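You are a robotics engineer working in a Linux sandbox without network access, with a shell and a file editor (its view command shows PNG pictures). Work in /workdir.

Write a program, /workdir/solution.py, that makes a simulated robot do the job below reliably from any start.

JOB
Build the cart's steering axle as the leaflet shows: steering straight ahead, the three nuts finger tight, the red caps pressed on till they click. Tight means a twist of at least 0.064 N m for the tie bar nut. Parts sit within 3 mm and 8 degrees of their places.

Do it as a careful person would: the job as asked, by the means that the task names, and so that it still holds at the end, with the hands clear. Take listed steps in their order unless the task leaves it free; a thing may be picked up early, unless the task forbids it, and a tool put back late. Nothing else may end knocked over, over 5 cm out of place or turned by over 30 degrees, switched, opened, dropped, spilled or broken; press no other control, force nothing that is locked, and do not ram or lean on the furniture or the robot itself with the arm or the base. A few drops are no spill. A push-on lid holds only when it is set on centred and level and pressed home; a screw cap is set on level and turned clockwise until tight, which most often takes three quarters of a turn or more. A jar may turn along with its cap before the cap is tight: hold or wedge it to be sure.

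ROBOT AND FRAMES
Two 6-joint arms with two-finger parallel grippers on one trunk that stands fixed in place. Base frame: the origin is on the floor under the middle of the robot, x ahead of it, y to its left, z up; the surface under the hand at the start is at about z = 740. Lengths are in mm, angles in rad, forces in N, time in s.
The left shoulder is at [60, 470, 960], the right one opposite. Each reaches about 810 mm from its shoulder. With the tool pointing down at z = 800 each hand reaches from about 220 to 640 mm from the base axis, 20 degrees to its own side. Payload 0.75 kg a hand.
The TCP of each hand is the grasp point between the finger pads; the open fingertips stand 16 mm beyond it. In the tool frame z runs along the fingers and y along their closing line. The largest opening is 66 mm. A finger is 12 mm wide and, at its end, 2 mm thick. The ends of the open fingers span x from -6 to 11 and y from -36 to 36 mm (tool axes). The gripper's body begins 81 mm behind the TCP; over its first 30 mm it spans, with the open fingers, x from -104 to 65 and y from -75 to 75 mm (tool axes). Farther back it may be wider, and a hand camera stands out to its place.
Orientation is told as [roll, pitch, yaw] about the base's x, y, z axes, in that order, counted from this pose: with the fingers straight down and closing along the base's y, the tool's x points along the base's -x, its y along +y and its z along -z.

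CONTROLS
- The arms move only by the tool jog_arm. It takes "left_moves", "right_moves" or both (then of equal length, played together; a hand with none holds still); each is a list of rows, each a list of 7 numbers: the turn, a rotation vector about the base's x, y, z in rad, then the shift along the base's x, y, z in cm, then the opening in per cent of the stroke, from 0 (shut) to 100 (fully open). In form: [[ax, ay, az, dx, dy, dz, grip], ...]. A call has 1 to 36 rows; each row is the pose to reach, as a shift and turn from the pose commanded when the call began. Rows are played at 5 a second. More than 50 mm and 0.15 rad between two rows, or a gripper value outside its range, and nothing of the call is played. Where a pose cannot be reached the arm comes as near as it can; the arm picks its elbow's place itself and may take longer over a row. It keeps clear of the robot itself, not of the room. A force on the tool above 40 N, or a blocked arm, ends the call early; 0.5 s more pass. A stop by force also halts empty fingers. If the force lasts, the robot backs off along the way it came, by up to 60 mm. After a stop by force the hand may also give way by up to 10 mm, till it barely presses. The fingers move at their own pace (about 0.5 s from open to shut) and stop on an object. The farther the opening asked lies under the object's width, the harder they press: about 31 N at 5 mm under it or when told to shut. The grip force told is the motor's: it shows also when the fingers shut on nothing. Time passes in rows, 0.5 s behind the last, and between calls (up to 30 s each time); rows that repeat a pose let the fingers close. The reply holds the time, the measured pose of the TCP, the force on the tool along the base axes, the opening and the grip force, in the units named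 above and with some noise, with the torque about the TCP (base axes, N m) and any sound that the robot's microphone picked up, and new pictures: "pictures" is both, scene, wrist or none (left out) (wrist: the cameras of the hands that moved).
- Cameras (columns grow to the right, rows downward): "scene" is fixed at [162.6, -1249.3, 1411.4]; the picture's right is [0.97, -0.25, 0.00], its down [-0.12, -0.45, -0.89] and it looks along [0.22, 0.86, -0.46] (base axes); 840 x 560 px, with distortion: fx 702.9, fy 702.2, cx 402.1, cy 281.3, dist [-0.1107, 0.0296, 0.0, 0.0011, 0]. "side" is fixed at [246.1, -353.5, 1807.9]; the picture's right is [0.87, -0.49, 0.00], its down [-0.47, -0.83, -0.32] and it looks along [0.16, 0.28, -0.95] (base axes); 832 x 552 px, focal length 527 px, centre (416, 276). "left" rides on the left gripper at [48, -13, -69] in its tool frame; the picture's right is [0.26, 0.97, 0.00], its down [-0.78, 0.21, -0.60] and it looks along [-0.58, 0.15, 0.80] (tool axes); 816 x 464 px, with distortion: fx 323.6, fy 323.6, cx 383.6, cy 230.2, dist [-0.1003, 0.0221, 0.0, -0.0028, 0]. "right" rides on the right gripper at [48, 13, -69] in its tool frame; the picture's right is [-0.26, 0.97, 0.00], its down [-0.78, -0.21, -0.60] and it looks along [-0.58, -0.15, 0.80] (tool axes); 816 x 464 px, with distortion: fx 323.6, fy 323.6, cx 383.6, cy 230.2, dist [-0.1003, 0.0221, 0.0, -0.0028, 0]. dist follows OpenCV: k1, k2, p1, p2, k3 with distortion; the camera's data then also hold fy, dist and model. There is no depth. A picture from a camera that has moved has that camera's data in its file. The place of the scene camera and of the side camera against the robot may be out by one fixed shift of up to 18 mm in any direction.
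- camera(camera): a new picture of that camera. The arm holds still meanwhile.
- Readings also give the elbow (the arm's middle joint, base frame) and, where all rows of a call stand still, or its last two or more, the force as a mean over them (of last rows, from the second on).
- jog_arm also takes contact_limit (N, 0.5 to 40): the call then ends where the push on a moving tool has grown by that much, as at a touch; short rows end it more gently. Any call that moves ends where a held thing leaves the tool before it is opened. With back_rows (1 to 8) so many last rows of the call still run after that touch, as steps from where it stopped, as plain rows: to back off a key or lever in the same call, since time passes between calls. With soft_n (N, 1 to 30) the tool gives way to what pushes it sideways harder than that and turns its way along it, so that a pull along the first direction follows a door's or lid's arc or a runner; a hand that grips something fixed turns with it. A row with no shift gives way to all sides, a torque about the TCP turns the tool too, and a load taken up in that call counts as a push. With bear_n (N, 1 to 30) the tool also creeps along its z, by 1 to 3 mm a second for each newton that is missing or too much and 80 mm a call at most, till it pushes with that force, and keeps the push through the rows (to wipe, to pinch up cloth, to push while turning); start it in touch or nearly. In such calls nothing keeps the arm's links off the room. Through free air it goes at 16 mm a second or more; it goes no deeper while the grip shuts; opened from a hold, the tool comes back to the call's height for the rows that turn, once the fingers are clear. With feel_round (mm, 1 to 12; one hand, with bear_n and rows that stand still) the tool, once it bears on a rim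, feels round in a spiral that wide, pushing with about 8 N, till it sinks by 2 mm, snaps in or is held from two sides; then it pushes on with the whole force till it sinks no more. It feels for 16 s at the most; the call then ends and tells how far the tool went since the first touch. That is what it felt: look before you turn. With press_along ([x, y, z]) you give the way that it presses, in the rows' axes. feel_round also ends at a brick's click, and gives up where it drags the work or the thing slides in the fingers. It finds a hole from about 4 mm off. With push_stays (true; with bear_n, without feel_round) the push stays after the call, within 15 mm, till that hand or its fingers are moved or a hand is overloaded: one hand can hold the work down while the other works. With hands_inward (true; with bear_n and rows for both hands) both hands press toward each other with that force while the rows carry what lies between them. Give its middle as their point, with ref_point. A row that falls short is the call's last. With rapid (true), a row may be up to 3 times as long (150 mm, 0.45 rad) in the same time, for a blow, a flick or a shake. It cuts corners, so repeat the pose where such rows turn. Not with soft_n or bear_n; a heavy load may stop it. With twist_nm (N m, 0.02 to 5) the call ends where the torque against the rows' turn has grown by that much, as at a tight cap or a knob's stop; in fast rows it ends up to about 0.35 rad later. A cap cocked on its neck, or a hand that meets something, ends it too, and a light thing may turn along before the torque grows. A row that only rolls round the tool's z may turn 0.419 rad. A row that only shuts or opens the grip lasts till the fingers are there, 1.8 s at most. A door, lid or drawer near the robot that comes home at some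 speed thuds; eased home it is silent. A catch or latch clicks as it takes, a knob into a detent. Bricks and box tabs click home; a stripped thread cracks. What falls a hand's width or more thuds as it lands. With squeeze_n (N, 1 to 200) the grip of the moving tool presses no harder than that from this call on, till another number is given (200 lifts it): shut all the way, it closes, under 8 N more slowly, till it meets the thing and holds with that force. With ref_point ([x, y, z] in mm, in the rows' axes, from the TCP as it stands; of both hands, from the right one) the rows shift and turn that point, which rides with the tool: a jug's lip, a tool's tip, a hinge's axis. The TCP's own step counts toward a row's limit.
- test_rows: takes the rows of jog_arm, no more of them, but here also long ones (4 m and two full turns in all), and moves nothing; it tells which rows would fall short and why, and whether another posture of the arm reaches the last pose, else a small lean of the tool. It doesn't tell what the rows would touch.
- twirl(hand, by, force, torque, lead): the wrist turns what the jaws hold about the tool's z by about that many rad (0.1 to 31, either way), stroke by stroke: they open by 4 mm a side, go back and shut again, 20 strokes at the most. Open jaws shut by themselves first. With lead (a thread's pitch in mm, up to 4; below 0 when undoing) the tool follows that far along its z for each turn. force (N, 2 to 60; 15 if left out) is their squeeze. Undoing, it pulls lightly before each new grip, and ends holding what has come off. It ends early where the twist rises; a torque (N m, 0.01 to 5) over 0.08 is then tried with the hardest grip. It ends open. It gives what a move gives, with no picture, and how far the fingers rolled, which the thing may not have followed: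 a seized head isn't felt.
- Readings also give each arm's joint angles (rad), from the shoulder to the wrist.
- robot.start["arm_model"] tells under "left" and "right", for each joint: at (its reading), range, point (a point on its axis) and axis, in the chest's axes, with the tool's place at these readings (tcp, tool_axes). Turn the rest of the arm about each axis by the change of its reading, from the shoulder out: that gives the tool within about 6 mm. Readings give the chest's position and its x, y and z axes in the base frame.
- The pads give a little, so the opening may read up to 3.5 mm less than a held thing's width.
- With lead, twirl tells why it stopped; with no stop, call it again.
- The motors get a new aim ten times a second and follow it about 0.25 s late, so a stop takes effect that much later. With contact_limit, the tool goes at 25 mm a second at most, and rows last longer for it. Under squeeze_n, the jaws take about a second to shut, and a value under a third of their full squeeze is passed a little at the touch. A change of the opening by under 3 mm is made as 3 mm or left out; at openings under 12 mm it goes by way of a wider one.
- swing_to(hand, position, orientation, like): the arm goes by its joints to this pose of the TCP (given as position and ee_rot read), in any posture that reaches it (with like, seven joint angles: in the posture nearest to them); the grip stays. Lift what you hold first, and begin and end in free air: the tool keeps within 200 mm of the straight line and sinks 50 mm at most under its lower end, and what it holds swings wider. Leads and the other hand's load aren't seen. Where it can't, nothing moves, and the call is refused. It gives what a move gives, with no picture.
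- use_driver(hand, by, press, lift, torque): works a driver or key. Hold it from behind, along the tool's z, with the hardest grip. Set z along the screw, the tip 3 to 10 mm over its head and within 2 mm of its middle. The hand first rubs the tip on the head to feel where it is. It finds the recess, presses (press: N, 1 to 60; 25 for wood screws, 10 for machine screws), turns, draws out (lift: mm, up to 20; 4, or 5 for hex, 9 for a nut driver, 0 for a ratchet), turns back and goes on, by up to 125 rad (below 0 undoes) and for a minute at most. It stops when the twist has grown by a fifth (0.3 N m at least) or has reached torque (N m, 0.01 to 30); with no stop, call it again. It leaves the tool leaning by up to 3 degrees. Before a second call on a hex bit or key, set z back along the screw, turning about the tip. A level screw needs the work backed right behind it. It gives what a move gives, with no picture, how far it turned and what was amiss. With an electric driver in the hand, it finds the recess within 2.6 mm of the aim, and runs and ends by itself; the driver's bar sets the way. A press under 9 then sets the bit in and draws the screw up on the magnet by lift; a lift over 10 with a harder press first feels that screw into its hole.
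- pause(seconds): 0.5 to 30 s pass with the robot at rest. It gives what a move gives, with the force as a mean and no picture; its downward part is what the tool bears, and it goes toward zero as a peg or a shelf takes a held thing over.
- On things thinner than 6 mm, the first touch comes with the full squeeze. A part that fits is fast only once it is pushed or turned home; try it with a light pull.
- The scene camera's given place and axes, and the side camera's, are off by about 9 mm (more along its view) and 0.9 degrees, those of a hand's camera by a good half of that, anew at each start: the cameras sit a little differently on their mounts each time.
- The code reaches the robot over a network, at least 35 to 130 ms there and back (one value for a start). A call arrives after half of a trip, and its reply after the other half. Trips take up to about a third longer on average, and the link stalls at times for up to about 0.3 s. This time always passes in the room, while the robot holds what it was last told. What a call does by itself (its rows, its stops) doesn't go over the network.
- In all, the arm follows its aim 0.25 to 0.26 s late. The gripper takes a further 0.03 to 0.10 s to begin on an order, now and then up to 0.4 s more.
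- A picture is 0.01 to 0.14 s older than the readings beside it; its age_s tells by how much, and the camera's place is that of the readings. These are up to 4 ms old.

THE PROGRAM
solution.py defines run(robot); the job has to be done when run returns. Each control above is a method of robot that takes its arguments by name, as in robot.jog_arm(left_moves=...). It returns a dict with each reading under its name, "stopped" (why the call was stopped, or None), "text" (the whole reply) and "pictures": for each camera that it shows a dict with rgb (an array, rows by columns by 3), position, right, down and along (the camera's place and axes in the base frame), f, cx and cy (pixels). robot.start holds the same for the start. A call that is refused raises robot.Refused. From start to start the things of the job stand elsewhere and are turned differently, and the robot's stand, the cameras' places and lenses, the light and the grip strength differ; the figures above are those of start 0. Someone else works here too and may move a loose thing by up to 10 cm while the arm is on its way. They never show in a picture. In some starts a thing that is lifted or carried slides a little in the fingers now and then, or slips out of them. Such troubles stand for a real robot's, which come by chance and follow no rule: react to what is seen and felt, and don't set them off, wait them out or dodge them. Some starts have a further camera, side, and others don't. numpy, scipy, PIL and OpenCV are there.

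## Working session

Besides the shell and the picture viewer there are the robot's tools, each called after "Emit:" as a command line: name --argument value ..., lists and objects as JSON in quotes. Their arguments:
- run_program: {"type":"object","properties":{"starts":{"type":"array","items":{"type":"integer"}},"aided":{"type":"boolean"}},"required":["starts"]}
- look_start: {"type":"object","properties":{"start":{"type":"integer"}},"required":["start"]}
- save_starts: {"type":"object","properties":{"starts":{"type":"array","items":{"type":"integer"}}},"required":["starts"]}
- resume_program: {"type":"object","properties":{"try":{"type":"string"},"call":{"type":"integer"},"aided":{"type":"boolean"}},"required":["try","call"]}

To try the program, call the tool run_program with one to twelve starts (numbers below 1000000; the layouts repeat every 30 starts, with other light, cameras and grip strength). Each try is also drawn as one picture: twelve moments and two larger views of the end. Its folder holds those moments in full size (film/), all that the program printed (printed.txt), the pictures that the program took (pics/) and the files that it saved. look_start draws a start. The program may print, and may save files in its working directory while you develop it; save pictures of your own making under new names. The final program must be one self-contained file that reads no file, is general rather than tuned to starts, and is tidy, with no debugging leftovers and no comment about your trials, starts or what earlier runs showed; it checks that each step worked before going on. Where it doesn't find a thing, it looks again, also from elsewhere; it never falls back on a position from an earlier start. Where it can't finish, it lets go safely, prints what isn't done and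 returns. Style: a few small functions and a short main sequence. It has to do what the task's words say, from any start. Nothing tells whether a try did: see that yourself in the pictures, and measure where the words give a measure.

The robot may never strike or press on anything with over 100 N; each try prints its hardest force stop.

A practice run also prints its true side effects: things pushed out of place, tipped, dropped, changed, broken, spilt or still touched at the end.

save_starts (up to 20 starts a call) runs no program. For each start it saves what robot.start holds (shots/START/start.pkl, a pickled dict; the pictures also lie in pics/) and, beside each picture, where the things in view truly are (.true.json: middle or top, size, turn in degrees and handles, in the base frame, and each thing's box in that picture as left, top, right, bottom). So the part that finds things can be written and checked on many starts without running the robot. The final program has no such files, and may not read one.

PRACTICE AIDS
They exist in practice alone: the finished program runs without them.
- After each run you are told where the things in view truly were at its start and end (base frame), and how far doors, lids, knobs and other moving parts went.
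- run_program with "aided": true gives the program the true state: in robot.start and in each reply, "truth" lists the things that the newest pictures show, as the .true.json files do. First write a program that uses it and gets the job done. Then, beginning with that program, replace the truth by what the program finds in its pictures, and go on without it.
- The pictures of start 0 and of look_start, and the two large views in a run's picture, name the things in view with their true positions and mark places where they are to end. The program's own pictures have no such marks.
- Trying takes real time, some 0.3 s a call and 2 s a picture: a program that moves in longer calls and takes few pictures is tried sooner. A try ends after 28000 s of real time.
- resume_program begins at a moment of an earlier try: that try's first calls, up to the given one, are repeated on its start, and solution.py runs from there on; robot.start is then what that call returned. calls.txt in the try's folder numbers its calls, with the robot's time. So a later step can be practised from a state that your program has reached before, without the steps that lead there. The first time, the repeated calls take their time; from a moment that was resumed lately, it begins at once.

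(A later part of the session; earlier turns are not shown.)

```bash
cd /workdir; cat src/g_* src/h_*
```

```text
# ---------------------------------------------------------------- moving about and looking

RAISE = np.array([0, -1.0, 0, 0, 1.0, 0])
PARKING = pose((250, 0, -10), DOWN)


class Trouble(Exception):
    """A step did not go as it should, and may be tried again."""


class Stuck(Exception):
    """The job cannot be finished."""


def travel(bench, arm, goal, picture=False):
    """Takes the tool to a pose, over everything that stands between, once the other arm is out of the way."""
    for other in bench.arms:
        if other is not arm and not other.parked:
            park(bench, other)
    arm.aims.append(goal)
    hop(bench, arm, goal, picture)


def hop(bench, arm, goal, picture=False):
    relief, points = bench.relief(arm.load), arm.hand_points()
    way = np.linspace(arm.q, arm.joints(goal), 30)
    for lift in np.arange(0, 0.5, 0.02):
        if relief.clearance(carry(arm.tool(way + lift * RAISE), points), 9).min() > 16 and clears_deck(way + lift * RAISE).all():
            break
    if not arm.follow([way[0] + lift * RAISE, way[-1] + lift * RAISE, way[-1]] if lift else [way[-1]], picture=picture):
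        raise Trouble(f'the {arm.hand} arm was stopped on its way')


def park(bench, arm):
    hop(bench, arm, shifted(PARKING, arm.shoulder))
    arm.parked = True


def look_at(bench, arm, place, distance, earlier=(), floor=45):
    """A picture of a place, with the hand turned otherwise than at the earlier tool poses."""
    bearing = np.arctan2(*(place - arm.shoulder)[1::-1])
    angles = np.mgrid[bearing:bearing + 1, -0.6:0.31:0.15, -1.6:1.61:0.2].reshape(3, -1).T
    rotations = np.tile(Rotation.from_euler('ZYZ', angles).as_matrix() @ DOWN, (4, 1, 1))
    sights, further = rotations @ unit(np.array([-0.25, 0.1 * arm.side, 0.96])), np.repeat([1, 1.15, 1.35, 1.7], len(angles))
    tools = pose(place - sights * (distance * further)[:, None] - rotations @ arm.mount[:3, 3], rotations)
    cost = 4 * further + 2 * sights[:, 2] + 0.1 * norm(arm.joints(tools) - arm.q, axis=1) + arm.dislike(tools)
    for tool in earlier:
        apart = Rotation.from_matrix(rotations @ tool[:3, :3].T).magnitude()
        cost += np.exp(-apart / 0.5) + np.exp(-angle_between(sights, place - carry(tool, arm.mount[:3, 3])) / 0.3)
    clear = bench.relief(arm.load).clearance(carry(tools, arm.hand_points()), 18) > floor
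    cost[~(clear & arm.reaches(tools))] = np.inf
    if np.isinf(cost.min()):
        raise Trouble(f'the {arm.hand} hand cannot look at {place.round()}')
    travel(bench, arm, tools[cost.argmin()], picture=True)
    return arm.look()


def find_jig(bench, arm):
    """Places the arm roughly against the jig. Gives a view of the beam and what was known of the arm's errors before."""
    views, found = [], []
    for x, y in ((0, 0), (0, 40), (-60, 0), (60, 0), (0, -80), (0, 100)):
        views.append(look_at(bench, arm, np.array([x, y * arm.side, 0.0]), 320, [view.tool for view in views], 70))
        found.append((*find_beam(views[-1]), views[-1]))
        score, beam_pose, view = max(found, key=lambda entry: entry[0])
        if score > 0.6 or (score > 0.45 and len(views) > 2):
            prior = arm.errors - np.r_[beam_pose[:3, 3], np.zeros(15)]
            arm.errors[:3] = carry(inverse(beam_pose), arm.shoulder)
            arm.errors[3] -= yaw_of(beam_pose)
            return view, prior
    raise Stuck(f'the {arm.hand} camera does not find the beam')


def calibrate(bench, arm):
    """Learns the arm's errors from views of the jig, which then go on over this arm's half of the table."""
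    view, prior = find_jig(bench, arm)
    views = [view]
    fit_errors(arm, views, prior, (20, 12, 7, 4))
    for x, y, distance in SURVEY:
        place = np.array([x, y * arm.side, 0.0])
        views.append(look_at(bench, arm, place, distance, [view.tool for view in views if view.aims_near(place)]))
        fit_errors(arm, views, prior, (20, 12, 7, 4) if len(views) < 5 else (10, 5))
    if np.median(fit_errors(arm, views, prior, (3, 2.5))) < 0.4:
        raise Stuck(f"the {arm.hand} camera's pictures do not fit the jig")
    bench.views += views


SURVEY = [(0, 60, 280), (0, 100, 240), (40, 40, 260), (0, 130, 180), (0, 85, 180), (130, 150, 260), (-90, 160, 240), (-90, 180, 240),
          (140, 260, 260), (150, 400, 280), (120, 420, 280), (-60, 400, 260), (-60, 380, 260)]

# ---------------------------------------------------------------- planning grasps

PAD = np.array([3.4, 0, 13.0])
LEANS = np.arange(-24, 24) * np.pi / 24
YAWS = turn(Z * np.arange(8)[:, None] * np.pi / 4)
HOVER, ROOM, PLAY = 40.0, 12.0, 7.0
SPOTS = [np.array([x, y, 0.0]) for x in (-100, -72, 75, 105) for y in range(-360, 361, 40)]
ANGLES = np.linspace(-1.1, 1.1, 11)
SWEEP = np.vstack([carry(pose(Y * y, turn(Z * angle)), kind.skin)[:, :2] for kind, y in zip(LINKS, PINS) for angle in ANGLES])


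class Seat:
    """Where a part belongs on another, how far over that place it has to start, and how far over it it is let go."""

    def __init__(self, host, place, rise, drop=0):
        self.host, self.place, self.rise, self.drop = host, place, rise, drop

    @property
    def pose(self):
        return pose(carry(self.host.pose, self.place))

    @property
    def on_stud(self):
        return self.host.kind in LINKS and self.place[0] == LEVER


class Plan:
    """One carry: the hand, its poses at the grasp and at the release, the part's width and its pose at the release."""

    def __init__(self, cost, arm, tool, release=None, width=0, goal=None, final=False):
        self.cost, self.arm, self.tool, self.release = cost, arm, tool, release
        self.width, self.goal, self.final = width, goal, final


def cost_of(plan):
    return plan.cost


def links(bench):
    return [link for kind in LINKS for link in bench.of(kind)]


def swept(place, margin):
    """Whether the links come this near to a place as they swing."""
    return norm(SWEEP - place[:2], axis=1).min() < margin


@functools.cache
def grasps(kind):
    """Tool poses in the part's frame for each grip and lean, with their widths and costs.

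    A grip at no height is taken with the fingertips' lowest corners on the ground.
    """
    points, closings, widths, costs = (np.array(column, float) for column in zip(*kind.grips))
    ahead = unit(np.cross(closings, -Z))
    rotations = np.stack([ahead, closings, np.cross(ahead, closings)], -1)[:, None] @ turn(Y * LEANS[:, None])
    low = 3 * (LEANS / 0.25).clip(-1, 1)
    corners = np.c_[PAD[0] - low, 0 * low, FINGERTIPS[0, 2] + (5 - abs(low)) * np.tan(abs(LEANS).clip(0, 1))]
    pads = np.where(points[:, None, 2:] > 0, PAD, corners)
    return pose(points[:, None] - (rotations @ pads[..., None])[..., 0], rotations), widths, costs[:, None] + np.minimum(2 * LEANS ** 2, 1)


def access(arm, kind, T, relief, rise, room):
    """For each grasp on a part at this pose, its cost and the tool's pose, at the best of the part's turns."""
    own, widths, _ = grasps(kind)
    spins = pose(rotation=turn(Z * np.arange(kind.turns)[:, None] * 2 * np.pi / kind.turns))
    tools = (T @ spins)[:, None, None] @ own
    costs = np.full(tools.shape[:3], np.inf)
    for grip, width in enumerate(widths):
        able = (tools[:, grip, :, 2, 2] < -0.55) & (abs(tools[:, grip, :, 2, 1]) < 0.45)
        if able.any():
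            able[able] = arm.reaches(tools[:, grip][able]) & arm.reaches(shifted(tools[:, grip][able], Z * rise))
        if able.any():
            costs[:, grip][able] = hand_cost(arm, tools[:, grip][able], width + room, relief)
    best = costs.argmin(0)
    return costs.min(0), np.take_along_axis(tools, best[None, ..., None, None], 0)[0]


def hand_cost(arm, tools, width, relief):
    """How awkward these poses are for an open hand: leaning, stretched out, twisted, close to things or with a flat view."""
    points, q = carry(tools, hand_points(width)), arm.joints(tools)
    body = points[:, :len(BODY_SKIN)]
    cost = 6 * (1 + tools[:, 2, 2]) + 6 * tools[:, 2, 1] ** 2 + 0.1 * q[:, 5] ** 2 + 0.3 * q[:, 3] ** 2 + 3 * (0.85 - q[:, 2]).clip(0)
    cost += 0.5 * (unit(PAD - arm.mount[:3, 3]) @ tools[:, 2, :3].T).clip(None, -0.2) ** -2 - 0.5
    cost += 1.0 * (relief.clearance(points, 4.5) < -1) + 1.0 * (relief.clearance(body, 9) < 10) + arm.dislike(tools)
    return np.where((relief.clearance(points, 1.5) > -1) & (relief.clearance(body, 4.5) > 2), cost, np.inf)


def pair(arm, part, pick, put, slips=(0,), final=False):
    """The best plan with one grasp for both ends, or with leans that differ by a few steps for a tilted release."""
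    _, widths, costs = grasps(part.kind)
    totals = np.array([pick[0] + costs + np.roll(put[0], -slip, 1) + 0.4 * slip ** 2 for slip in slips])
    slip, grip, lean = np.unravel_index(totals.argmin(), totals.shape)
    tool, release = pick[1][grip, lean], put[1][grip, (lean + slips[slip]) % len(LEANS)]
    return Plan(totals.min(), arm, tool, release, widths[grip], release @ inverse(tool) @ part.pose, final)


def free_places(bench, part, toward, rotations):
    """The part's poses at free places on the board, those on its way toward a place first."""
    kind, relief = part.kind, bench.relief(part)
    spots = sorted(SPOTS, key=lambda spot: norm(spot - toward) + 0.6 * norm(spot - part.middle))
    poses = rested(kind, np.concatenate([posed(kind, spot, rotations) for spot in spots]), relief)
    points = carry(poses, kind.skin)
    return poses[(abs(relief.under(points, 18)) < 0.5).all(1) & (abs(relief.under(points)) < 0.5).all(1)]


def plan_carry(bench, part, seat, arms=None):
    """The best way to take a part to its seat, or else to a place on the board from which that is easier."""
    kind, around, relief = part.kind, bench.relief(), bench.relief(part)
    picks = {arm: access(arm, kind, part.pose, around, HOVER, ROOM) for arm in arms or bench.arms}
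    puts = {arm: access(arm, kind, shifted(seat.pose, Z * seat.drop), relief, seat.rise + 10, PLAY) for arm in bench.arms}
    for costs, _ in puts.values():
        costs += (300 if kind is NUT else 5 * (kind.turns > 1)) * LEANS ** 2
    best = min((pair(arm, part, picks[arm], puts[arm], final=True) for arm in picks), key=cost_of)
    if best.cost < 3.5 or kind is TIE_BAR or all(np.isinf(costs).all() for costs, _ in picks.values()):
        return best
    for rotations in [YAWS[:1] if kind.turns > 6 else YAWS] + [YAWS @ turn(Y * np.pi / 2)] * int(part.tilt > 1):
        relays = (plan_relay(part, stage, seat.drop, relief, picks, puts) for stage in free_places(bench, part, seat.pose[:3, 3], rotations)[:160])
        best = min([best, *itertools.islice((plan for plan in relays if np.isfinite(plan.cost)), 12)], key=cost_of)
        if np.isfinite(best.cost):
            break
    return best


def plan_relay(part, stage, drop, relief, picks, puts):
    """The best way to take a part to a pose on the board, with the cost of going on from there."""
    kind, slips = part.kind, range(-3, 4) if part.kind.turns > 1 else (0,)
    over = {arm: access(arm, kind, shifted(stage, Z * drop), relief, HOVER, ROOM) for arm in picks}
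    plan = min((pair(arm, part, picks[arm], over[arm], slips) for arm in picks), key=cost_of)
    if np.isfinite(plan.cost):
        there = {arm: over[arm] if arm in over and not drop else access(arm, kind, stage, relief, HOVER, ROOM) for arm in puts}
        onward = min(pair(arm, part, there[arm], puts[arm]).cost for arm in puts)
        if stage[2, 2] < 0.5:
            upright = access(plan.arm, kind, pose(stage[:3, 3] * (1, 1, 0)), relief, HOVER, ROOM)
            onward = min(onward, 5 + pair(plan.arm, part, there[plan.arm], upright, slips).cost)
        plan.cost += 2 + onward
    return plan


def grasp_cost(bench, part, relief):
    return min((access(arm, part.kind, part.pose, relief, HOVER, ROOM)[0] + grasps(part.kind)[2]).min() for arm in bench.arms)


def plan_uncovering(bench, part):
    """The link that hinders the grasp on a part and an angle at which it does so least, if there is such a link."""
    if not swept(part.middle, 70):
        return None
    best, least = None, grasp_cost(bench, part, bench.relief()) - 1.8
    for link in bench.of(YOKE) if bench.tied else [link for link in links(bench) if link.seat and norm(link.middle - part.middle) < 170]:
        for angle in ANGLES:
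            with bench.swung(link, angle):
                relief = bench.relief()
            cost = grasp_cost(bench, part, relief) + 0.3 * abs(angle - yaw_of(link.pose))
            if cost < least:
                best, least = (link, angle), cost
    return best


def plan_haul(bench, part, goal, relief):
    """The best way to hold a part by its handle, from where it is to a goal in a relief, with no need to unwind the wrist between."""
    handle, ends, plans = Part(part.kind.handle, part.pose), ((part.pose, bench.relief()), (goal, relief)), []
    for arm in bench.arms:
        pick, put = (access(arm, handle.kind, T, around, HOVER, ROOM) for T, around in ends)
        pick[0][abs(arm.joints(pick[1]) - arm.joints(put[1]))[..., 5] > np.pi] = np.inf
        plans.append(pair(arm, handle, pick, put))
    return min(plans, key=cost_of)


def plan_swing(bench, link, angle):
    """The best way to swing a link to an angle, or else part of the way. Gives the plan, the link to hold and its last angle."""
    options, way = [], angle - yaw_of(link.pose)
    for share in (1, 0.6, 0.3):
        for held in links(bench) if bench.tied else [link]:
            aim = yaw_of(held.pose) + share * way
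            with bench.swung(held, aim):
                goal, relief = held.pose, bench.relief()
            plan = plan_haul(bench, held, goal, relief)
            plan.cost += 2 * (held is not link) + 10 * (1 - share)
            options.append((plan, held, aim))
            if plan.cost < 4:
                return options[-1]
    return min(options, key=lambda option: option[0].cost)


def plan_touch(bench, place):
    """The best way to reach a place high on the axle: with the hand upright, and the arm bent enough to move finely."""
    plans, leans = [], np.arange(0, 0.7, 0.02)
    for arm in bench.arms:
        rotations = turn(Z * np.arctan2(*(place - arm.shoulder)[1::-1])) @ turn(-Y * leans[:, None]) @ DOWN
        tools = pose(place - rotations @ PAD, rotations)
        costs = leans + 0.5 * (0.9 - arm.joints(tools)[:, 2]).clip(0) + 10 * ~arm.reaches(shifted(tools, Z * 30))
        plans.append(Plan(costs.min(), arm, tools[costs.argmin()]))
    return min(plans, key=cost_of)


def handy_angle(bench, link):
    """The angle of a link at which a hand works well at its stud, with a liking for the angle that it has."""
    def cost(angle):
        place = link.pose[:3, 3] + turn(Z * angle) @ (LEVER, 0, 20)
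        return plan_touch(bench, place).cost + 0.05 * (angle != now) + 0.03 * abs(angle) + 0.01 * abs(angle - now)
    now = yaw_of(link.pose)
    return min([now, *ANGLES], key=cost)
```

```bash
cd /workdir; cat src/i_*
```

```text
# ---------------------------------------------------------------- picking up and putting down

def examine(bench, part, views, least=0.0):
    """Takes a part's pose from fresh views, or strikes it off the bench if they do not show it."""
    relief = bench.relief(part) if part.middle[2] > BEAM_TOP + 5 else bench.ground(part)
    T, score, _ = locate(part.kind, part.middle, 6 + part.kind.radius / 6, views, bench.scene(part), relief)
    say('examine', part.kind.name, round(score, 2), carry(T, part.kind.middle), 'moved', carry(T, part.kind.middle) - part.middle, 'tilt', round(np.degrees(angle_between(T[:3, 2], Z))))  # dev
    event('examine', part.kind, T, views, bench.parts, bench.parts.index(part))  # dev
    if score < (least if part.kind.turns > 1 else 0.3):
        bench.strike_off(part)
        raise Trouble(f'the {part.kind.name} is not where it was seen')
    part.pose = T


def look_closely(bench, part, least=0.0):
    arm, distance = bench.nearest_arm(part.middle), 150 + part.kind.radius
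    first = look_at(bench, arm, part.middle, distance, floor=12)
    examine(bench, part, [first, look_at(bench, arm, part.middle, distance, [first.tool] * 2, 12)], least)


def feasible(plan, part):
    if np.isinf(plan.cost):
        raise Trouble(f'no hand can take the {part.kind.name}')
    return plan


def approach(bench, part, seat):
    """Looks at a part from two sides, ending over it. Gives the plan to carry it."""
    plan = plan_carry(bench, part, seat)
    if np.isinf(plan.cost):
        look_closely(bench, part)
        plan = feasible(plan_carry(bench, part, seat), part)
    arm, hover = plan.arm, shifted(plan.tool, Z * HOVER)
    views = [look_at(bench, arm, part.middle, 125 + 0.6 * part.kind.radius, [hover] * 2, 12)]
    arm.width = min(STROKE, plan.width + 30)
    travel(bench, arm, hover, picture=True)
    examine(bench, part, views + [arm.look()])
    plan = feasible(plan_carry(bench, part, seat, [arm]), part)
    say('plan', arm.hand, round(plan.cost, 1), plan.final, plan.goal[:3, 3], 'tilt', round(np.degrees(angle_between(plan.tool[:3, 2], -Z))))  # dev
    return plan


def take_hold(bench, part, plan):
    """Comes down on a part and shuts the fingers, which centre it between them."""
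    arm, hover = plan.arm, shifted(plan.tool, Z * HOVER)
    arm.width = plan.width + ROOM
    if norm(gap(arm.tool(), hover) * (1, 1, 1, 60, 60, 60)) > 15:
        travel(bench, arm, hover)
    arm.slide(shifted(plan.tool, Z * 18))
    arm.slide(shifted(plan.tool, Z * 8))
    arm.slide(plan.tool, touch=True)
    say('at grasp', gap(plan.tool, arm.tool()) * [1, 1, 1, 57, 57, 57])  # dev
    arm.trim(plan.tool, tolerance=1.8, tries=2)
    if not arm.touches and bench.relief(part).clearance(carry(plan.tool, hand_points(arm.width))) < 0.5:
        arm.slide(shifted(plan.tool, -3 * Z), touch=True)
    arm.grip(0)
    say('gripped', gap(plan.tool, arm.tool()) * [1, 1, 1, 57, 57, 57], arm.opening, 'of', plan.width)  # dev
    arm.load, arm.held = part, inverse(arm.tool()) @ part.pose
    arm.held[1, 3] = (inverse(plan.tool) @ part.pose)[1, 3]


def pick_up(bench, part, plan):
    take_hold(bench, part, plan)
    if not plan.arm.holds(plan.width):
        let_go(plan.arm, max(plan.width, plan.arm.opening), HOVER)
        bench.strike_off(part)
        raise Trouble(f'the fingers have missed the {part.kind.name}')
    plan.arm.slide(shifted(plan.tool, Z * HOVER), picture=True)
    check_hold(bench, plan.arm, plan.width)


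def pose_in_hand(kind, T, view, scene):
    """A held part's pose and the share of its edges that fits, allowing that it has slid between the pads, or pivoted if it is round."""
    pad, best, pivots = view.tool @ pose(PAD), (T, -1), (0, -0.3, 0.3) if kind.turns > 6 else (0,)
    spread = [2, 0.6, 1.2, 0.02, 0.1 if kind.turns > 6 else 0.03, 0.02] if kind.turns > 1 else [2, 0.3, 1.5, 0.02, 0.06, 0.06]
    for rise, slide, pivot in itertools.product((0, 2.5, -2.5), (0, -2.5, 2.5), pivots):
        found = refine(kind, pad @ nudge((slide, 0, rise, 0, pivot, 0)) @ inverse(pad) @ T, [view], scene, spread, (14, 8, 4, 2.5), pad)
        best = found if found[1] > best[1] + 0.12 else best
        if best[1] > (0.45 if pivot == pivots[-1] else 0.6):
            break
    return best


def check_hold(bench, arm, width):
    """Makes sure that the part is in the hand, and measures how it lies there. Gives the share of its edges that fits."""
    view, kind = arm.look(), arm.load.kind
    if not arm.holds(width):
        raise Trouble(f'the {kind.name} is not between the fingers')
    T, share = pose_in_hand(kind, arm.carried, view, bench.scene())
    event('held', kind, T, [view], bench.parts, bench.parts.index(arm.load))  # dev
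    held = inverse(arm.tool()) @ T
    say('in hand', round(share, 2), arm.opening, carry(held @ inverse(arm.held), PAD) - PAD, np.degrees(turn_of(held @ inverse(arm.held))))  # dev
    arm.held, arm.load.pose = held, T
    return share


def let_go(arm, width, rise):
    """Takes the load off the arm's springs, opens the fingers and lifts the hand for a picture."""
    arm.slack = np.zeros(6)
    arm.follow([arm.q], touch=True)
    if arm.load is not None:
        arm.load.pose, arm.load = arm.carried, None
    arm.grip(width + PLAY)
    arm.rise(rise, picture=True)


def lower(arm, goal, **options):
    """Moves the held part straight to a pose. Gives how far from it the part stays."""
    arm.slide(goal @ inverse(arm.held), **options)
    return arm.carried[:3, 3] - goal[:3, 3]


def set_down(bench, arm, goal, width):
    part, goal = arm.load, rested(arm.load.kind, goal, bench.relief())
    travel(bench, arm, shifted(goal, Z * 25) @ inverse(arm.held))
    lower(arm, shifted(goal, Z * 6))
    lower(arm, shifted(goal, -Z), touch=True)
    say('set down', gap(goal, arm.carried) * [1, 1, 1, 57, 57, 57])  # dev
    let_go(arm, width, HOVER)
    examine(bench, part, [arm.look()])


def take_stock(bench, kind, views, checked):
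    """Looks for parts in these views, and then closely at the doubtful ones whose places have not been checked."""
    for part in bench.find(kind, views):
        if all(norm(part.middle - place) > 20 for place in checked) and bench.admit(part):
            checked.append(part.middle)
            with contextlib.suppress(Trouble):
                look_closely(bench, part, 0.2)


def seek(bench, kind):
    """Looks for a missing part, first round where the last one went missing and then over the whole table."""
    near = bench.nearest_arm(bench.lost)
    sweep = [(arm, np.array([x, y * arm.side, 0.0]), 0.8 * distance) for arm in sorted(bench.arms, key=lambda arm: arm is not near)
             for x, y, distance in SURVEY[::-1]]
    views, checked = [], []
    for arm, place, distance in [(near, bench.lost, distance) for distance in (220, 220, 260, 150)] + sweep:
        with contextlib.suppress(Trouble):
            views.append(look_at(bench, arm, place, distance, [view.tool for view in views if view.aims_near(place)], 25))
        if len(views) % 2 == 0:
            take_stock(bench, kind, views[-6:], checked)
        if kind not in bench.missing():
            return
    if not bench.loose(kind):
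        raise Trouble(f'no {kind.name} is to be found')


def lift_clear(arm):
    """Lifts what a hand holds over the pins by short steps, and eases the grip if it is jammed."""
    for _ in range(10):
        low = arm.tool()[2, 3]
        arm.rise(12 if arm.opening > EMPTY else 40, touch=True)
        if arm.tool()[2, 3] < low + 3:
            arm.grip(0, squeeze_n=3)
        elif arm.carried[2, 3] > PIN_TOP + 8:
            break
    arm.grip(0, squeeze_n=200, pictures='wrist')


def recover(bench, seat=None):
    """After trouble: lays down what a hand still holds, and strikes off what it has lost, unless that is in its seat."""
    for arm in bench.arms:
        part = arm.load
        if part is not None:
            part.pose = arm.carried
            lift_clear(arm)
            if arm.opening > EMPTY:
                lay_aside(bench, arm)
                continue
            arm.load = None
            if seat and norm((part.pose - seat.pose)[:2, 3]) < 15:
                check_seat(bench, arm, part, seat)
            else:
                bench.strike_off(part)


def lay_aside(bench, arm):
    """Sets the held part down on a free place. A washer is let go at a slant, so that it cannot stay on its edge."""
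    part = arm.load
    rotation = arm.tool()[:3, :3] @ turn((X + Y) * 0.28 * (part.kind is WASHER)) @ arm.held[:3, :3]
    poses = pose([BAR_REST]) if part.kind is TIE_BAR else free_places(bench, part, part.middle, YAWS @ rotation)[:200]
    tools = shifted(poses, Z * 8) @ inverse(arm.held)
    costs = hand_cost(arm, tools, arm.opening + PLAY, bench.relief()).clip(0, 100)
    costs += 1000 * ~(arm.reaches(shifted(tools, -8 * Z)) & arm.reaches(shifted(tools, Z * HOVER)))
    set_down(bench, arm, poses[costs.argmin()], max(arm.opening, 20))


# ---------------------------------------------------------------- fitting parts

def likeliest(tried):
    """The offset from the sighted place at which a pin most likely is, given those at which it was not."""
    offsets = np.mgrid[-4:4.1:0.25, -4:4.1:0.25, 0:1].reshape(3, -1).T
    odds = np.exp(-(norm(offsets, axis=1) / 2.6) ** 2)
    for offset in tried:
        odds *= 1 - 0.6 * np.exp(-(norm((offsets - offset)[:, :2], axis=1) / 1.8) ** 2)
    return offsets[odds.argmax()]


def line_up(bench, plan, seat, aside):
    """Looks at the held part and its host, and holds it just over its pin. Gives its pose in the seat as the camera sees that."""
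    arm = plan.arm
    lower(arm, pose(seat.pose[:3, 3] + aside + Z * (seat.rise + (28 if seat.on_stud else 8)), plan.goal[:3, :3]), picture=True)
    check_hold(bench, arm, plan.width)
    if angle_between(arm.held[2, :3], plan.release[:3, 2] @ plan.goal[:3, :3]) > 0.45:
        raise Trouble(f'the {arm.load.kind.name} has turned between the fingers')
    goal = pose(bench.sight(arm.look(), seat), plan.goal[:3, :3])
    for height in (9, 3.5) if seat.on_stud else (3.5,):
        lower(arm, shifted(goal, aside + Z * (seat.rise + height)))
    arm.trim(shifted(goal, aside + Z * (seat.rise + 3)), arm.held, 0.8)
    say('lined up', aside[:2], gap(goal, arm.carried) * [1, 1, 1, 57, 57, 57])  # dev
    return goal


def offers(bench, plan, seat, depth):
    """Lowers the held part on its pin again and again, round about the sighted place. Yields its pose in the seat and its miss."""
    arm, tried = plan.arm, []
    travel(bench, arm, shifted(plan.goal, Z * (seat.rise + (40 if seat.on_stud else 20))) @ inverse(arm.held))
    for _ in range(6):
        aside = likeliest(tried)
        goal = line_up(bench, plan, seat, aside)
        tried.append((arm.carried - goal)[:3, 3])
        aim, thin = shifted(goal, aside + Z * (seat.rise - depth)), arm.load.kind is WASHER
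        lower(arm, aim, touch=True, picture=thin)
        say('threading', gap(goal, arm.carried) * [1, 1, 1, 57, 57, 57], 'rise', seat.rise, arm.reply[arm.hand + '_force'])  # dev
        fits = not thin or check_hold(bench, arm, plan.width) > 0.3 and arm.load.tilt < 0.3
        miss = (arm.carried - aim)[:3, 3]
        if fits:
            yield goal, miss
        tried.append(aside + miss)
        arm.rise(14)
    raise Trouble(f'the {arm.load.kind.name} does not go on its pin')


def started(bench, plan, seat):
    """Offers the held part till it goes some way down its pin. Gives its pose in the seat."""
    return next(goal for goal, miss in offers(bench, plan, seat, 8) if miss[2] < 3.8 and norm(miss[:2]) < 4)


def slide_down(arm, goal):
    """Takes a part that is started on its pin down to its seat, pushing harder and rocking it where it binds."""
    stalls = 0
    while stalls < 6:
        start = arm.carried[2, 3] - goal[2, 3]
        if start < (2.5 if stalls < 2 else 5):
            return
        over, rock = max(start - 16, -2.5 - 2 * min(stalls, 3)), turn(Z * 1.9 * stalls) @ X * 0.025 * (stalls > 1)
        left = over + lower(arm, pose(goal[:3, 3] + Z * over, turn(rock) @ goal[:3, :3]), touch=True)[2]
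        say('down', stalls, gap(goal, arm.carried) * [1, 1, 1, 57, 57, 57], arm.reply[arm.hand + '_force'])  # dev
        stalls += left > start - 4
    raise Trouble(f'the {arm.load.kind.name} sticks on its pin')


def brass_beside(view, place):
    """The share of the places just beside a stud that look like brass."""
    side = unit(np.cross(place - view.eye, Z))
    points = place + np.array([[Z * z + side * aside for aside in (-5.8, -5, 5, 5.8)] for z in (-3, -1, 1, 3)])
    return (TESTS['brass'](*view.colours(view.pixels(points))) > 0).mean()


def seat_score(bench, part, view):
    """How well a picture agrees with a part lying in its seat."""
    shift, scene = bench.track(view, part if part.kind in LINKS else part.seat.host, 0.3), bench.scene(part)
    if part.kind is NUT:
        say('seat nut', brass_beside(view, carry(part.seat.host.pose, (LEVER, 0, NUT_START - 1)) + shift))  # dev
        return brass_beside(view, carry(part.seat.host.pose, (LEVER, 0, NUT_START - 1)) + shift) - 0.3
    height, reaches = (1, (5, 3, 2)) if part.kind is WASHER else (4, (12, 6, 3, 2))
    T, share = refine(part.kind, shifted(part.pose, shift), [view], scene, [0.5, 0.5, height, 0.01, 0.01, 0.01], reaches, part.seat.pose)
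    overlap, area = agreement(part.kind, T[None], [Patch(view, part.middle, part.kind.radius + 15, scene)])[:, 0]
    say('seat', part.kind.name, round(overlap / max(area, 1), 2), round(share, 2), T[:3, 3] - shift - part.seat.pose[:3, 3])  # dev
    event('seat', part.kind, T, [view], bench.parts, bench.parts.index(part))  # dev
    return min(overlap / max(area, 1), 4 * share - 1.25 if part.kind is WASHER else 1)


def check_seat(bench, arm, part, seat):
    """Makes sure, from several sides if need be, that a part that has left the hand lies in its seat and not on top of its pin."""
    part.pose, part.seat = pose(seat.pose[:3, 3], righting(part.pose[:3, 2]) @ part.pose[:3, :3]), seat
    views = [arm.look()]
    scores = [seat_score(bench, part, views[-1])]
    for distance in (190, 150, 230):
        if max(scores) < 0.1:
            views.append(look_at(bench, arm, part.middle, distance + 0.5 * part.kind.radius, [view.tool for view in views], 20))
            scores.append(seat_score(bench, part, views[-1]))
    if max(scores) < -0.2:
        part.pose, part.seat = shifted(part.pose, Z * seat.rise), None
        examine(bench, part, views[-3:])
        if norm((part.pose - seat.pose)[:3, 3]) > 3:
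            raise Trouble(f'the {part.kind.name} is not in its seat')
        part.seat = seat


def leave_in_seat(bench, plan, seat, goal):
    arm, part = plan.arm, plan.arm.load
    slide_down(arm, shifted(goal, Z * seat.drop))
    let_go(arm, plan.width, max(seat.rise + 10, HOVER))
    check_seat(bench, arm, part, seat)


def slide_on(bench, plan, seat):
    """Slides the held part down its pin or stud."""
    leave_in_seat(bench, plan, seat, started(bench, plan, seat))


def slide_bar_on(bench, plan, seat):
    """Lowers the tie bar on the studs. While an end stays on top of its stud, the bar draws the other links to and fro."""
    angle = np.mean([yaw_of(link.pose) for link in links(bench)])
    goal = started(bench, plan, Seat(bench.beam, seat.host.pose[:3, 3] + turn(Z * angle) @ seat.place, seat.rise))
    for swing in (0, 0.05, -0.05, 0.09, -0.09, 0.125, -0.125):
        there = shifted(goal, (turn(Z * (angle + swing)) - turn(Z * angle)) @ X * LEVER)
        if swing:
            lower(plan.arm, shifted(there, Z * 11.5), touch=True)
        miss = lower(plan.arm, shifted(there, Z * 2), touch=True)
        say('bar', swing, gap(there, plan.arm.carried) * [1, 1, 1, 57, 57, 57], plan.arm.reply[plan.arm.hand + '_force'])  # dev
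        if miss[2] < 3:
            return leave_in_seat(bench, plan, seat, there)
    raise Trouble('the tie bar does not go on all three studs')


def draw_near(bench, bar, seat):
    """Draws the tie bar along its rests, if that makes for a much better grip."""
    def cost(T):
        lying, bar.pose = bar.pose, T
        carrying, bar.pose = plan_carry(bench, bar, seat).cost, lying
        return carrying + (0 if T is lying else 2 + plan_haul(bench, bar, T, relief).cost / 4)
    relief = bench.relief(bar)
    goal = min([bar.pose] + [pose(np.add(BAR_REST, (-10, 40 * arm.side, 0))) for arm in bench.arms], key=cost)
    if goal is not bar.pose:
        arm = plan_haul(bench, bar, goal, relief).arm
        examine(bench, bar, [look_at(bench, arm, carry(bar.pose, Y * 70 * arm.side), 230)])
        plan = feasible(plan_haul(bench, bar, goal, relief), bar)
        take_hold(bench, bar, plan)
        plan.arm.slide(plan.release)
        plan.arm.trim(plan.release, tolerance=12)
        let_go(plan.arm, plan.width + 5, HOVER)
        bar.pose = goal


def move_aside(bench, part):
    """Takes a loose part to a place on the board where the links do not come."""
    for _ in range(3):
        spots = [T[:3, 3] for T in free_places(bench, part, part.middle, YAWS[:1]) if not swept(T[:3, 3], 45)]
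        seat = min((Seat(bench.beam, spot, HOVER) for spot in spots[:4]), key=lambda seat: plan_carry(bench, part, seat).cost, default=None)
        if seat is None or not swept(part.middle, 25 if part.kind is DRAWBAR_PIN else 40):
            return
        plan = approach(bench, part, seat)
        pick_up(bench, part, plan)
        set_down(bench, plan.arm, plan.release @ plan.arm.held, plan.width)


def uncover(bench, part, seat):
    """Swings a link off a part that lies under it. If the seat swings too, the part is first brought out into the open."""
    swing = plan_uncovering(bench, part)
    if swing:
        say('uncover', part.kind.name, part.middle, swing[0].kind.name, swing[1])  # dev
        stands_at(bench, *swing, 0.1)
        if swing[0] is seat.host or bench.tied:
            move_aside(bench, part)
            raise Trouble(f'the {part.kind.name} lay under the steering')


def fit(bench, kind, seat, method=slide_on):
    """Fetches a part of this kind, by way of the board if need be, and fits it. Gives the part in the seat."""
    recover(bench, seat)
    for _ in range(8):
        if bench.occupant(kind, seat):
            return bench.occupant(kind, seat)
        mark(bench, kind.name)  # dev
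        if kind in bench.missing():
            seek(bench, kind)
        perched = [part for part in bench.loose(kind) if norm((part.pose - seat.pose)[:3, 3] - Z * seat.rise) < 9]
        part = min(perched or bench.loose(kind), key=lambda part: plan_carry(bench, part, seat).cost)
        if kind is TIE_BAR:
            draw_near(bench, part, seat)
        elif kind.turns > 1 and not perched:
            uncover(bench, part, seat)
        plan = approach(bench, part, seat)
        pick_up(bench, part, plan)
        if plan.final:
            plan.goal = shifted(plan.goal, -Z * seat.drop)
            method(bench, plan, seat)
        else:
            set_down(bench, plan.arm, plan.release @ plan.arm.held, plan.width)
    raise Trouble(f'the {kind.name} has not come to its seat')
```

```bash
cd /workdir; cat src/j_* src/k_*
```

```text
# ---------------------------------------------------------------- caps, nuts and steering

PITCH, SIXTH, ROLL, TWIST = 1.25, np.pi / 3, 2.62, 0.13
NUT_START, NUT_HOME, NUT_ROOM = 27.3, 20.0, 30.0
NUT_POINT = np.array([2.5, 0, PAD[2]])


def press_home(bench, cap):
    """Presses a cap with the shut fingertips, ever harder, till it clicks."""
    plan = plan_touch(bench, carry(cap.pose, Z * CAP.height))
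    arm, tool = plan.arm, plan.tool
    tips = FINGERTIPS @ tool[:3, :3].T
    touching = pose(carry(cap.pose, Z * CAP.height) - np.average(tips, 0, np.exp(-2 * tips[:, 2])), tool[:3, :3])
    for forces in ((14, 22, 29), (20, 29, 30)):
        arm.width = 0
        travel(bench, arm, shifted(touching, Z * 20), picture=True)
        seen = shifted(touching, bench.track(arm.look(), bench.beam))
        arm.slide(shifted(seen, Z * 5))
        arm.trim(shifted(seen, Z * 4), tolerance=1.5)
        for force in forces:
            off = gap(seen, arm.tool())
            if not arm.clicked and norm(off[:2]) < 9 and off[2] > -4:
                arm.bear(force)
                say('bear', force, gap(seen, arm.tool()) * [1, 1, 1, 57, 57, 57], arm.reply[arm.hand + '_force'], arm.clicked)  # dev
        arm.rise(50, touch=True)
        arm.anchor()
        if arm.clicked:
            return
    check_seat(bench, arm, cap, cap.seat)
    raise Trouble('a red cap does not click')


def fit_cap(bench, seat):
    cap = fit(bench, CAP, seat)
    if not cap.fast and not any(arm.clicked for arm in bench.arms):
        press_home(bench, cap)
    cap.fast = True
    for arm in bench.arms:
        arm.clicked = False


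def bites(arm):
    """Turns a nut that is held on its stud. Tells whether a light pull shows that the thread has taken."""
    if arm.q[5] > 0.6:
        arm.roll(-arm.q[5])
    arm.roll(ROLL - arm.q[5], -Z)
    low = arm.tool()
    for height in (10, 15):
        arm.slide(shifted(low, Z * height), touch=True)
        say('pull', height, gap(low, arm.tool())[:3], arm.reply[arm.hand + '_force'], arm.opening)  # dev
        risen = arm.tool()[2, 3] - low[2, 3]
        if risen < height - 4 and arm.push < -4:
            return arm.slide(low, touch=True)
        if risen > 7.5:
            break
    return False


def start_nut(bench, plan, seat):
    arm, nut = plan.arm, plan.arm.load
    next(goal for goal, _ in offers(bench, plan, seat, 6) if bites(arm))
    let_go(arm, NUT_ROOM - PLAY, HOVER)
    check_seat(bench, arm, nut, seat)


def take_nut(bench, arm, nut, tool, higher):
    """Rolls the open hand back by whole flats of the nut, and shuts it on the nut, clear of the washer. Tells whether it has it."""
    start = arm.q[5] - (arm.q[5] + ROLL + 0.2) // SIXTH * SIXTH
    arm.roll(start - arm.q[5], pictures='wrist')
    link, height = nut.seat.host, max(nut.seat.place[2] + 2, NUT_HOME + 4.5) + higher
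    shift = bench.track(arm.look(), link, 0.45)
    goal = pose(carry(link.pose, (LEVER, 0, height)) + shift, tool[:3, :3] @ turn(Z * (start - arm.joints(tool)[5])))
    arm.slide(goal @ pose(-NUT_POINT))
    arm.trim(goal, pose(NUT_POINT), 1.5, 6)
    arm.grip(0)
    say('nut taken', gap(goal, arm.tool() @ pose(NUT_POINT)) * [1, 1, 1, 57, 57, 57], 'opening', arm.opening, 'height', round(nut.seat.place[2] - NUT_HOME, 1))  # dev
    return on_nut(arm)


def on_nut(arm):
    return 11 < arm.opening < 15.5


def stroke(arm, nut, angle, proof):
    """Turns the held nut on, and draws its stud toward the steering angle meanwhile. Tells whether the twist stopped it."""
    start, height, link = arm.q[5], nut.seat.place[2], nut.seat.host
    by, step = (1.8, 0.08) if proof else (ROLL - start, 0.4 if height > NUT_HOME + 1.6 else 0.16)
    draw = link.pose[:3, 1] * np.clip(LEVER * (angle - yaw_of(link.pose)), -4, 4) * (not proof)
    orbit = arm.tool()[:3, :3] @ (turn(Z * by) @ NUT_POINT - NUT_POINT)
    free = arm.roll(by, draw - orbit - Z * by * PITCH / (2 * np.pi), step, twist_nm=TWIST)
    nut.seat.place = (LEVER, 0, max(height - (arm.q[5] - start) * PITCH / (2 * np.pi), NUT_HOME))
    say('stroke', proof, round(arm.q[5] - start, 2), free, arm.opening, arm.reply[arm.hand + '_force'], arm.reply[arm.hand + '_torque'], nut_truth(arm))  # dev
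    return not free and on_nut(arm)


def tighten(bench, nut, angle):
    """Runs a nut down by strokes of the wrist, till the twist stops a stroke and then a slow one with a new grip."""
    plan = plan_touch(bench, carry(nut.seat.host.pose, (LEVER, 0, NUT_HOME)))
    arm, tool = plan.arm, plan.tool
    arm.width, stopped, higher, misses = NUT_ROOM, False, 0.0, 0
    say('tighten', arm.hand, 'lean', round(np.degrees(angle_between(tool[:3, 2], -Z))), 'bend', arm.joints(tool)[2].round(2))  # dev
    travel(bench, arm, shifted(tool, Z * 25))
    for _ in range(22):
        if take_nut(bench, arm, nut, tool, higher):
            proof, misses = stopped, 0
            stopped = stroke(arm, nut, angle, proof)
            nut.fast = bool(proof and stopped and nut.seat.place[2] < NUT_HOME + 2.5)
        else:
            higher, misses = np.clip(higher + (1.5 if arm.opening > 13 else -1.5), -3, 4.5), misses + 1
        arm.grip(NUT_ROOM)
        arm.rise(HOVER if nut.fast else 12, picture=nut.fast)
        if nut.fast:
            bench.track(arm.look(), nut.seat.host, 0.3)
            return
        if misses > 3:
            look_at(bench, arm, nut.middle, 150, floor=20)
            check_seat(bench, arm, nut, nut.seat)
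            raise Trouble('the fingers do not find the nut')
    raise Trouble('the nut does not get tight')


def fit_nut(bench, seat):
    nut = fit_on_stud(bench, NUT, seat, start_nut)
    if not nut.fast:
        mark(bench, 'tighten')  # dev
        tighten(bench, nut, handy_angle(bench, seat.host))


def fit_on_stud(bench, kind, seat, method=slide_on):
    """Swings a link to where its stud is handy, and fits a part on that."""
    recover(bench, seat)
    angle, link = handy_angle(bench, seat.host), bench.of(YOKE)[0] if bench.tied else seat.host
    if abs(angle - yaw_of(seat.host.pose)) > 0.15 and not bench.occupant(kind, seat):
        stands_at(bench, link, angle, 0.1)
    return fit(bench, kind, seat, method)


def steer(bench, plan, link, angle, tolerance):
    """Swings a link to an angle by its handle, watching it, as the arm may give way before the link does."""
    arm, aim, way = feasible(plan, link).arm, yaw_of(link.pose), np.sign(angle - yaw_of(link.pose))
    take_hold(bench, link, plan)
    own, arm.load = inverse(arm.held), None
    for _ in range(30):
        left = way * (angle - yaw_of(link.pose))
        if left < tolerance / 2 or not arm.holds(plan.width) or abs(aim - yaw_of(link.pose)) > 0.5:
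            break
        step = way * np.clip(left - 0.03 * (left > 0.1), 0.015, 0.3)
        aim += step
        bench.swing(link, yaw_of(link.pose) + step)
        arm.follow([arm.joints(pose(link.pose[:3, 3] + turn(Z * aim) @ own[:3, 3], link.pose[:3, :3] @ own[:3, :3]))], picture=True, touch=True)
        bench.track(arm.look(), link, 0.3)
        say('steer', round(np.degrees(aim), 1), arm.reply[arm.hand + '_force'], arm.opening)  # dev
    let_go(arm, plan.width + 5, HOVER)


def stands_at(bench, link, angle, tolerance):
    """Looks whether a link stands at an angle, and steers it there if it does not."""
    place = carry(link.pose, (40, 0, 0))
    bench.track(look_at(bench, bench.nearest_arm(place), place, 170, floor=20), link, 0.45)
    stands = abs(yaw_of(link.pose) - angle) < tolerance
    for _ in range(0 if stands else 3):
        steer(bench, *plan_swing(bench, link, angle), tolerance)
        if abs(yaw_of(link.pose) - angle) < 0.2:
            break
    return stands


def set_steering(bench, angle, tolerance):
    """Sets the steering to an angle, till all three links are seen to stand so."""
    mark(bench, 'set_steering')  # dev
    for slack in np.linspace(1, 1.8, 6):
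        if all([stands_at(bench, bench.of(kind)[0], angle, tolerance * slack) for kind in (YOKE, RIGHT_KNUCKLE, LEFT_KNUCKLE)]):
            return
    raise Stuck('the steering does not stay where it is set')


# ---------------------------------------------------------------- the leaflet's steps

def insist(bench, step, *arguments):
    """Repeats a step till it goes through without trouble, each time in other ways than those that failed."""
    for attempt in range(12):
        for arm in bench.arms:
            arm.aims, arm.shunned = [], arm.shunned + arm.aims if attempt else []
        try:
            return step(bench, *arguments)
        except Trouble as trouble:
            reason = str(trouble)
            print(f'Trying again, as {reason}.')
    raise Stuck(reason)


def survey(bench):
    for arm in bench.arms:
        insist(bench, calibrate, arm)
    bench.find_leaflet()
    for kind in bench.missing():
        take_stock(bench, kind, bench.views, [])
    event('survey', bench.views)  # dev
    bench.views = []
    for kind in bench.missing():
        insist(bench, seek, kind)


def fit_collars(bench):
    for y in PINS:
        insist(bench, fit, COLLAR, Seat(bench.beam, (0, y, BEAM_TOP), 50))


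def fit_links(bench):
    def clear_pin(bench):
        recover(bench)
        if DRAWBAR_PIN in bench.missing():
            seek(bench, DRAWBAR_PIN)
        move_aside(bench, bench.of(DRAWBAR_PIN)[0])
    insist(bench, clear_pin)
    for kind, y in ((YOKE, PINS[1]), (RIGHT_KNUCKLE, PINS[0]), (LEFT_KNUCKLE, PINS[2])):
        insist(bench, fit, kind, Seat(bench.beam, (0, y, BEAM_TOP + 8), 42))


def fit_caps(bench):
    for y in PINS:
        insist(bench, fit_cap, Seat(bench.beam, (0, y, BEAM_TOP + 40), 10))


def fit_spacers(bench):
    for link in links(bench):
        insist(bench, fit_on_stud, SPACER, Seat(link, (LEVER, 0, PLATE), STUD_TOP - PLATE))


def fit_tie_bar(bench):
    def attempt(bench):
        recover(bench, seat)
        if not bench.occupant(TIE_BAR, seat):
            set_steering(bench, handy_angle(bench, seat.host), 0.012)
        fit(bench, TIE_BAR, seat, slide_bar_on)
    seat = Seat(bench.of(YOKE)[0], (LEVER, 0, 14), STUD_TOP - 14)
    insist(bench, attempt)


def fit_washers(bench):
    for link in links(bench):
        insist(bench, fit_on_stud, WASHER, Seat(link, (LEVER, 0, 18), STUD_TOP - 18, 4))


def fit_nuts(bench):
    for link in links(bench)[::-1]:
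        insist(bench, fit_nut, Seat(link, (LEVER, 0, NUT_START), STUD_TOP - NUT_START))


def fit_drawbar_pin(bench):
    insist(bench, set_steering, 0, 0.05)
    insist(bench, fit, DRAWBAR_PIN, Seat(bench.of(YOKE)[0], (-78, 0, PLATE - 30), 30))


def set_straight(bench):
    insist(bench, set_steering, 0, 0.018)


STEPS = [(survey, 'finding the parts'), (fit_collars, 'the thrust collars'), (fit_links, 'the yoke and the knuckles'),
         (fit_caps, 'the red caps'), (fit_spacers, 'the spacers'), (fit_tie_bar, 'the tie bar'), (fit_washers, 'the washers'),
         (fit_nuts, 'the nuts'), (fit_drawbar_pin, 'the drawbar pin'), (set_straight, 'steering straight ahead')]


def withdraw(bench):
    """Lays down what the hands hold and takes them clear."""
    with contextlib.suppress(Trouble):
        recover(bench)
    for arm in bench.arms:
        with contextlib.suppress(Trouble):
            park(bench, arm)


def run(robot):
    bench = Bench([Arm(robot, 'right'), Arm(robot, 'left')]) if not STATE else resumed(robot)  # dev
    bench = Bench([Arm(robot, 'right'), Arm(robot, 'left')])  # final
    for rank, (step, _) in enumerate(STEPS):
        if rank < getattr(bench, 'rank', 0): continue  # dev
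        bench.rank = rank  # dev
        try:
            step(bench)
        except (Stuck, robot.Refused) as reason:
            print(f'Stopped, as {reason}. Not done: {", ".join(words for _, words in STEPS[rank:])}.')
            break
    else:
        print('The steering axle is built.')
    withdraw(bench)
    mark(bench, 'end')  # dev
```

```bash
cd /workdir; cat tools/ex.sh; grep -n "bar\|Trying\|MARK" runs/027_start11/printed.txt | cut -c1-170 | sed -n 1,90p
```

```text
#!/bin/bash
# ex.sh RUN a b : printed lines of calls a..b
awk -v a=$2 -v b=$3 '{ if (match($0,/^\[[0-9]+ /)) n=substr($0,2,RLENGTH-2)+0; if (n>=a && n<=b) print }' /workdir/runs/$1/printed.txt | cut -c1-${4:-200}
1:[35 114s] identify tie bar [153.  -0.] [153.   0.  16.] 0.65 0
5:[35 114s] identify drawbar pin [-138. -146.] [-134. -142.   22.] 0.84 0
21:[35 114s] MARK thrust collar
37:[57 180s] MARK thrust collar
67:Trying again, as the thrust collar does not go on its pin.
70:[115 258s] MARK thrust collar
85:[135 292s] MARK thrust collar
104:[157 329s] MARK yoke
119:[176 366s] MARK right knuckle
134:[194 400s] MARK left knuckle
149:[215 438s] MARK red cap
164:[237 482s] MARK red cap
179:[262 527s] MARK red cap
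194:[286 569s] MARK spacer
202:[299 599s] MARK spacer
228:[333 664s] MARK spacer
236:[346 691s] MARK spacer
258:[377 751s] MARK spacer
272:[393 780s] MARK set_steering
311:[435 856s] MARK tie bar
312:[437 864s] examine tie bar 0.6 [152.81   0.38  16.05] moved [-0.17  0.25  0.15] tilt 0
315:[450 888s] examine tie bar 0.77 [139.96 -33.2   15.68] moved [-3.04  7.   -0.32] tilt 0
340:[487 933s] bar 0 [ 1.57  0.86  7.19  0.36 -0.32  0.15] [-0.3, -0.7, 2.1]
341:[489 935s] bar 0.05 [ 0.9   1.51  7.79  0.59 -0.41  0.11] [-3.8, -3.7, 4.7]
342:[491 937s] bar -0.05 [-0.07  1.38  4.7   0.35 -0.21  0.03] [0.1, -0.2, -0.4]
345:[495 942s] seat tie bar 0.41 0.44 [0.01 0.15 1.19]
346:[495 942s] MARK washer
360:[512 970s] MARK washer
382:[553 1038s] MARK washer
390:[567 1069s] MARK washer
411:Trying again, as the washer is not where it was seen.
419:[616 1162s] MARK washer
485:Trying again, as no washer is to be found.
493:[684 1362s] MARK washer
500:Trying again, as the fingers have missed the washer.
508:[721 1436s] MARK washer
518:[740 1481s] MARK washer
523:Trying again, as the fingers have missed the washer.
531:[776 1551s] MARK washer
569:[833 1658s] MARK nut
583:Trying again, as the nut is not between the fingers.
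586:[860 1724s] MARK tighten
629:[968 1920s] MARK nut
674:Trying again, as the nut does not go on its pin.
680:[1060 2085s] MARK nut
722:Trying again, as the nut does not go on its pin.
728:[1152 2238s] MARK nut
783:Trying again, as the nut does not go on its pin.
793:[1272 2471s] MARK nut
838:Trying again, as the nut does not go on its pin.
848:[1379 2644s] MARK nut
892:Trying again, as the nut does not go on its pin.
904:[1486 2830s] MARK nut
951:Trying again, as the nut does not go on its pin.
960:[1569 2972s] MARK tighten
978:Trying again, as the fingers do not find the nut.
979:[1601 3029s] MARK tighten
998:Trying again, as the nut is not in its seat.
1002:[1642 3103s] MARK nut
1004:Trying again, as the nut is not where it was seen.
1012:[1670 3159s] MARK nut
1096:Trying again, as the nut does not go on its pin.
1106:[1815 3475s] MARK nut
1149:Trying again, as the nut does not go on its pin.
1159:[1922 3642s] MARK nut
1201:Trying again, as the nut does not go on its pin.
1202:Stopped, as the nut does not go on its pin. Not done: the nuts, the drawbar pin, steering straight ahead.
1205:[2005 3776s] MARK end
```

```bash
cd /workdir; for s in 15 18 23 21 24; do echo == $s; grep -n "Trying\|Stopped" runs/027_start$s/printed.txt | cut -c1-140 | awk '{k=$0; sub(/^[0-9]+:/,"",k); if(k!=p) print; p=k}' | head -14; done
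```

```text
== 15
136:Trying again, as the right knuckle is not where it was seen.
169:Trying again, as the left arm was stopped on its way.
626:Trying again, as the drawbar pin is not where it was seen.
628:Trying again, as no drawbar pin is to be found.
649:Stopped, as no drawbar pin is to be found. Not done: the drawbar pin, steering straight ahead.
== 18
58:Trying again, as the fingers have missed the thrust collar.
257:Trying again, as the left arm was stopped on its way.
369:Trying again, as the tie bar does not go on all three studs.
591:Trying again, as no hand can take the nut.
625:Stopped, as no hand can take the nut. Not done: the nuts, the drawbar pin, steering straight ahead.
== 23
104:Trying again, as the yoke sticks on its pin.
489:Trying again, as no hand can take the nut.
518:Trying again, as the left hand cannot look at [430. 238.  -8.].
521:Stopped, as the left hand cannot look at [430. 238.  -8.]. Not done: the nuts, the drawbar pin, steering straight ahead.
== 21
89:Trying again, as the thrust collar does not go on its pin.
119:Trying again, as no hand can take the thrust collar.
154:Stopped, as no hand can take the thrust collar. Not done: the thrust collars, the yoke and the knuckles, the red caps, the spacers, the 
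== 24
126:Trying again, as the yoke does not go on its pin.
596:Trying again, as the nut is not between the fingers.
640:Trying again, as no hand can take the nut.
660:Trying again, as the nut is not between the fingers.
664:Trying again, as no hand can take the nut.
680:Stopped, as no hand can take the nut. Not done: the nuts, the drawbar pin, steering straight ahead.
```

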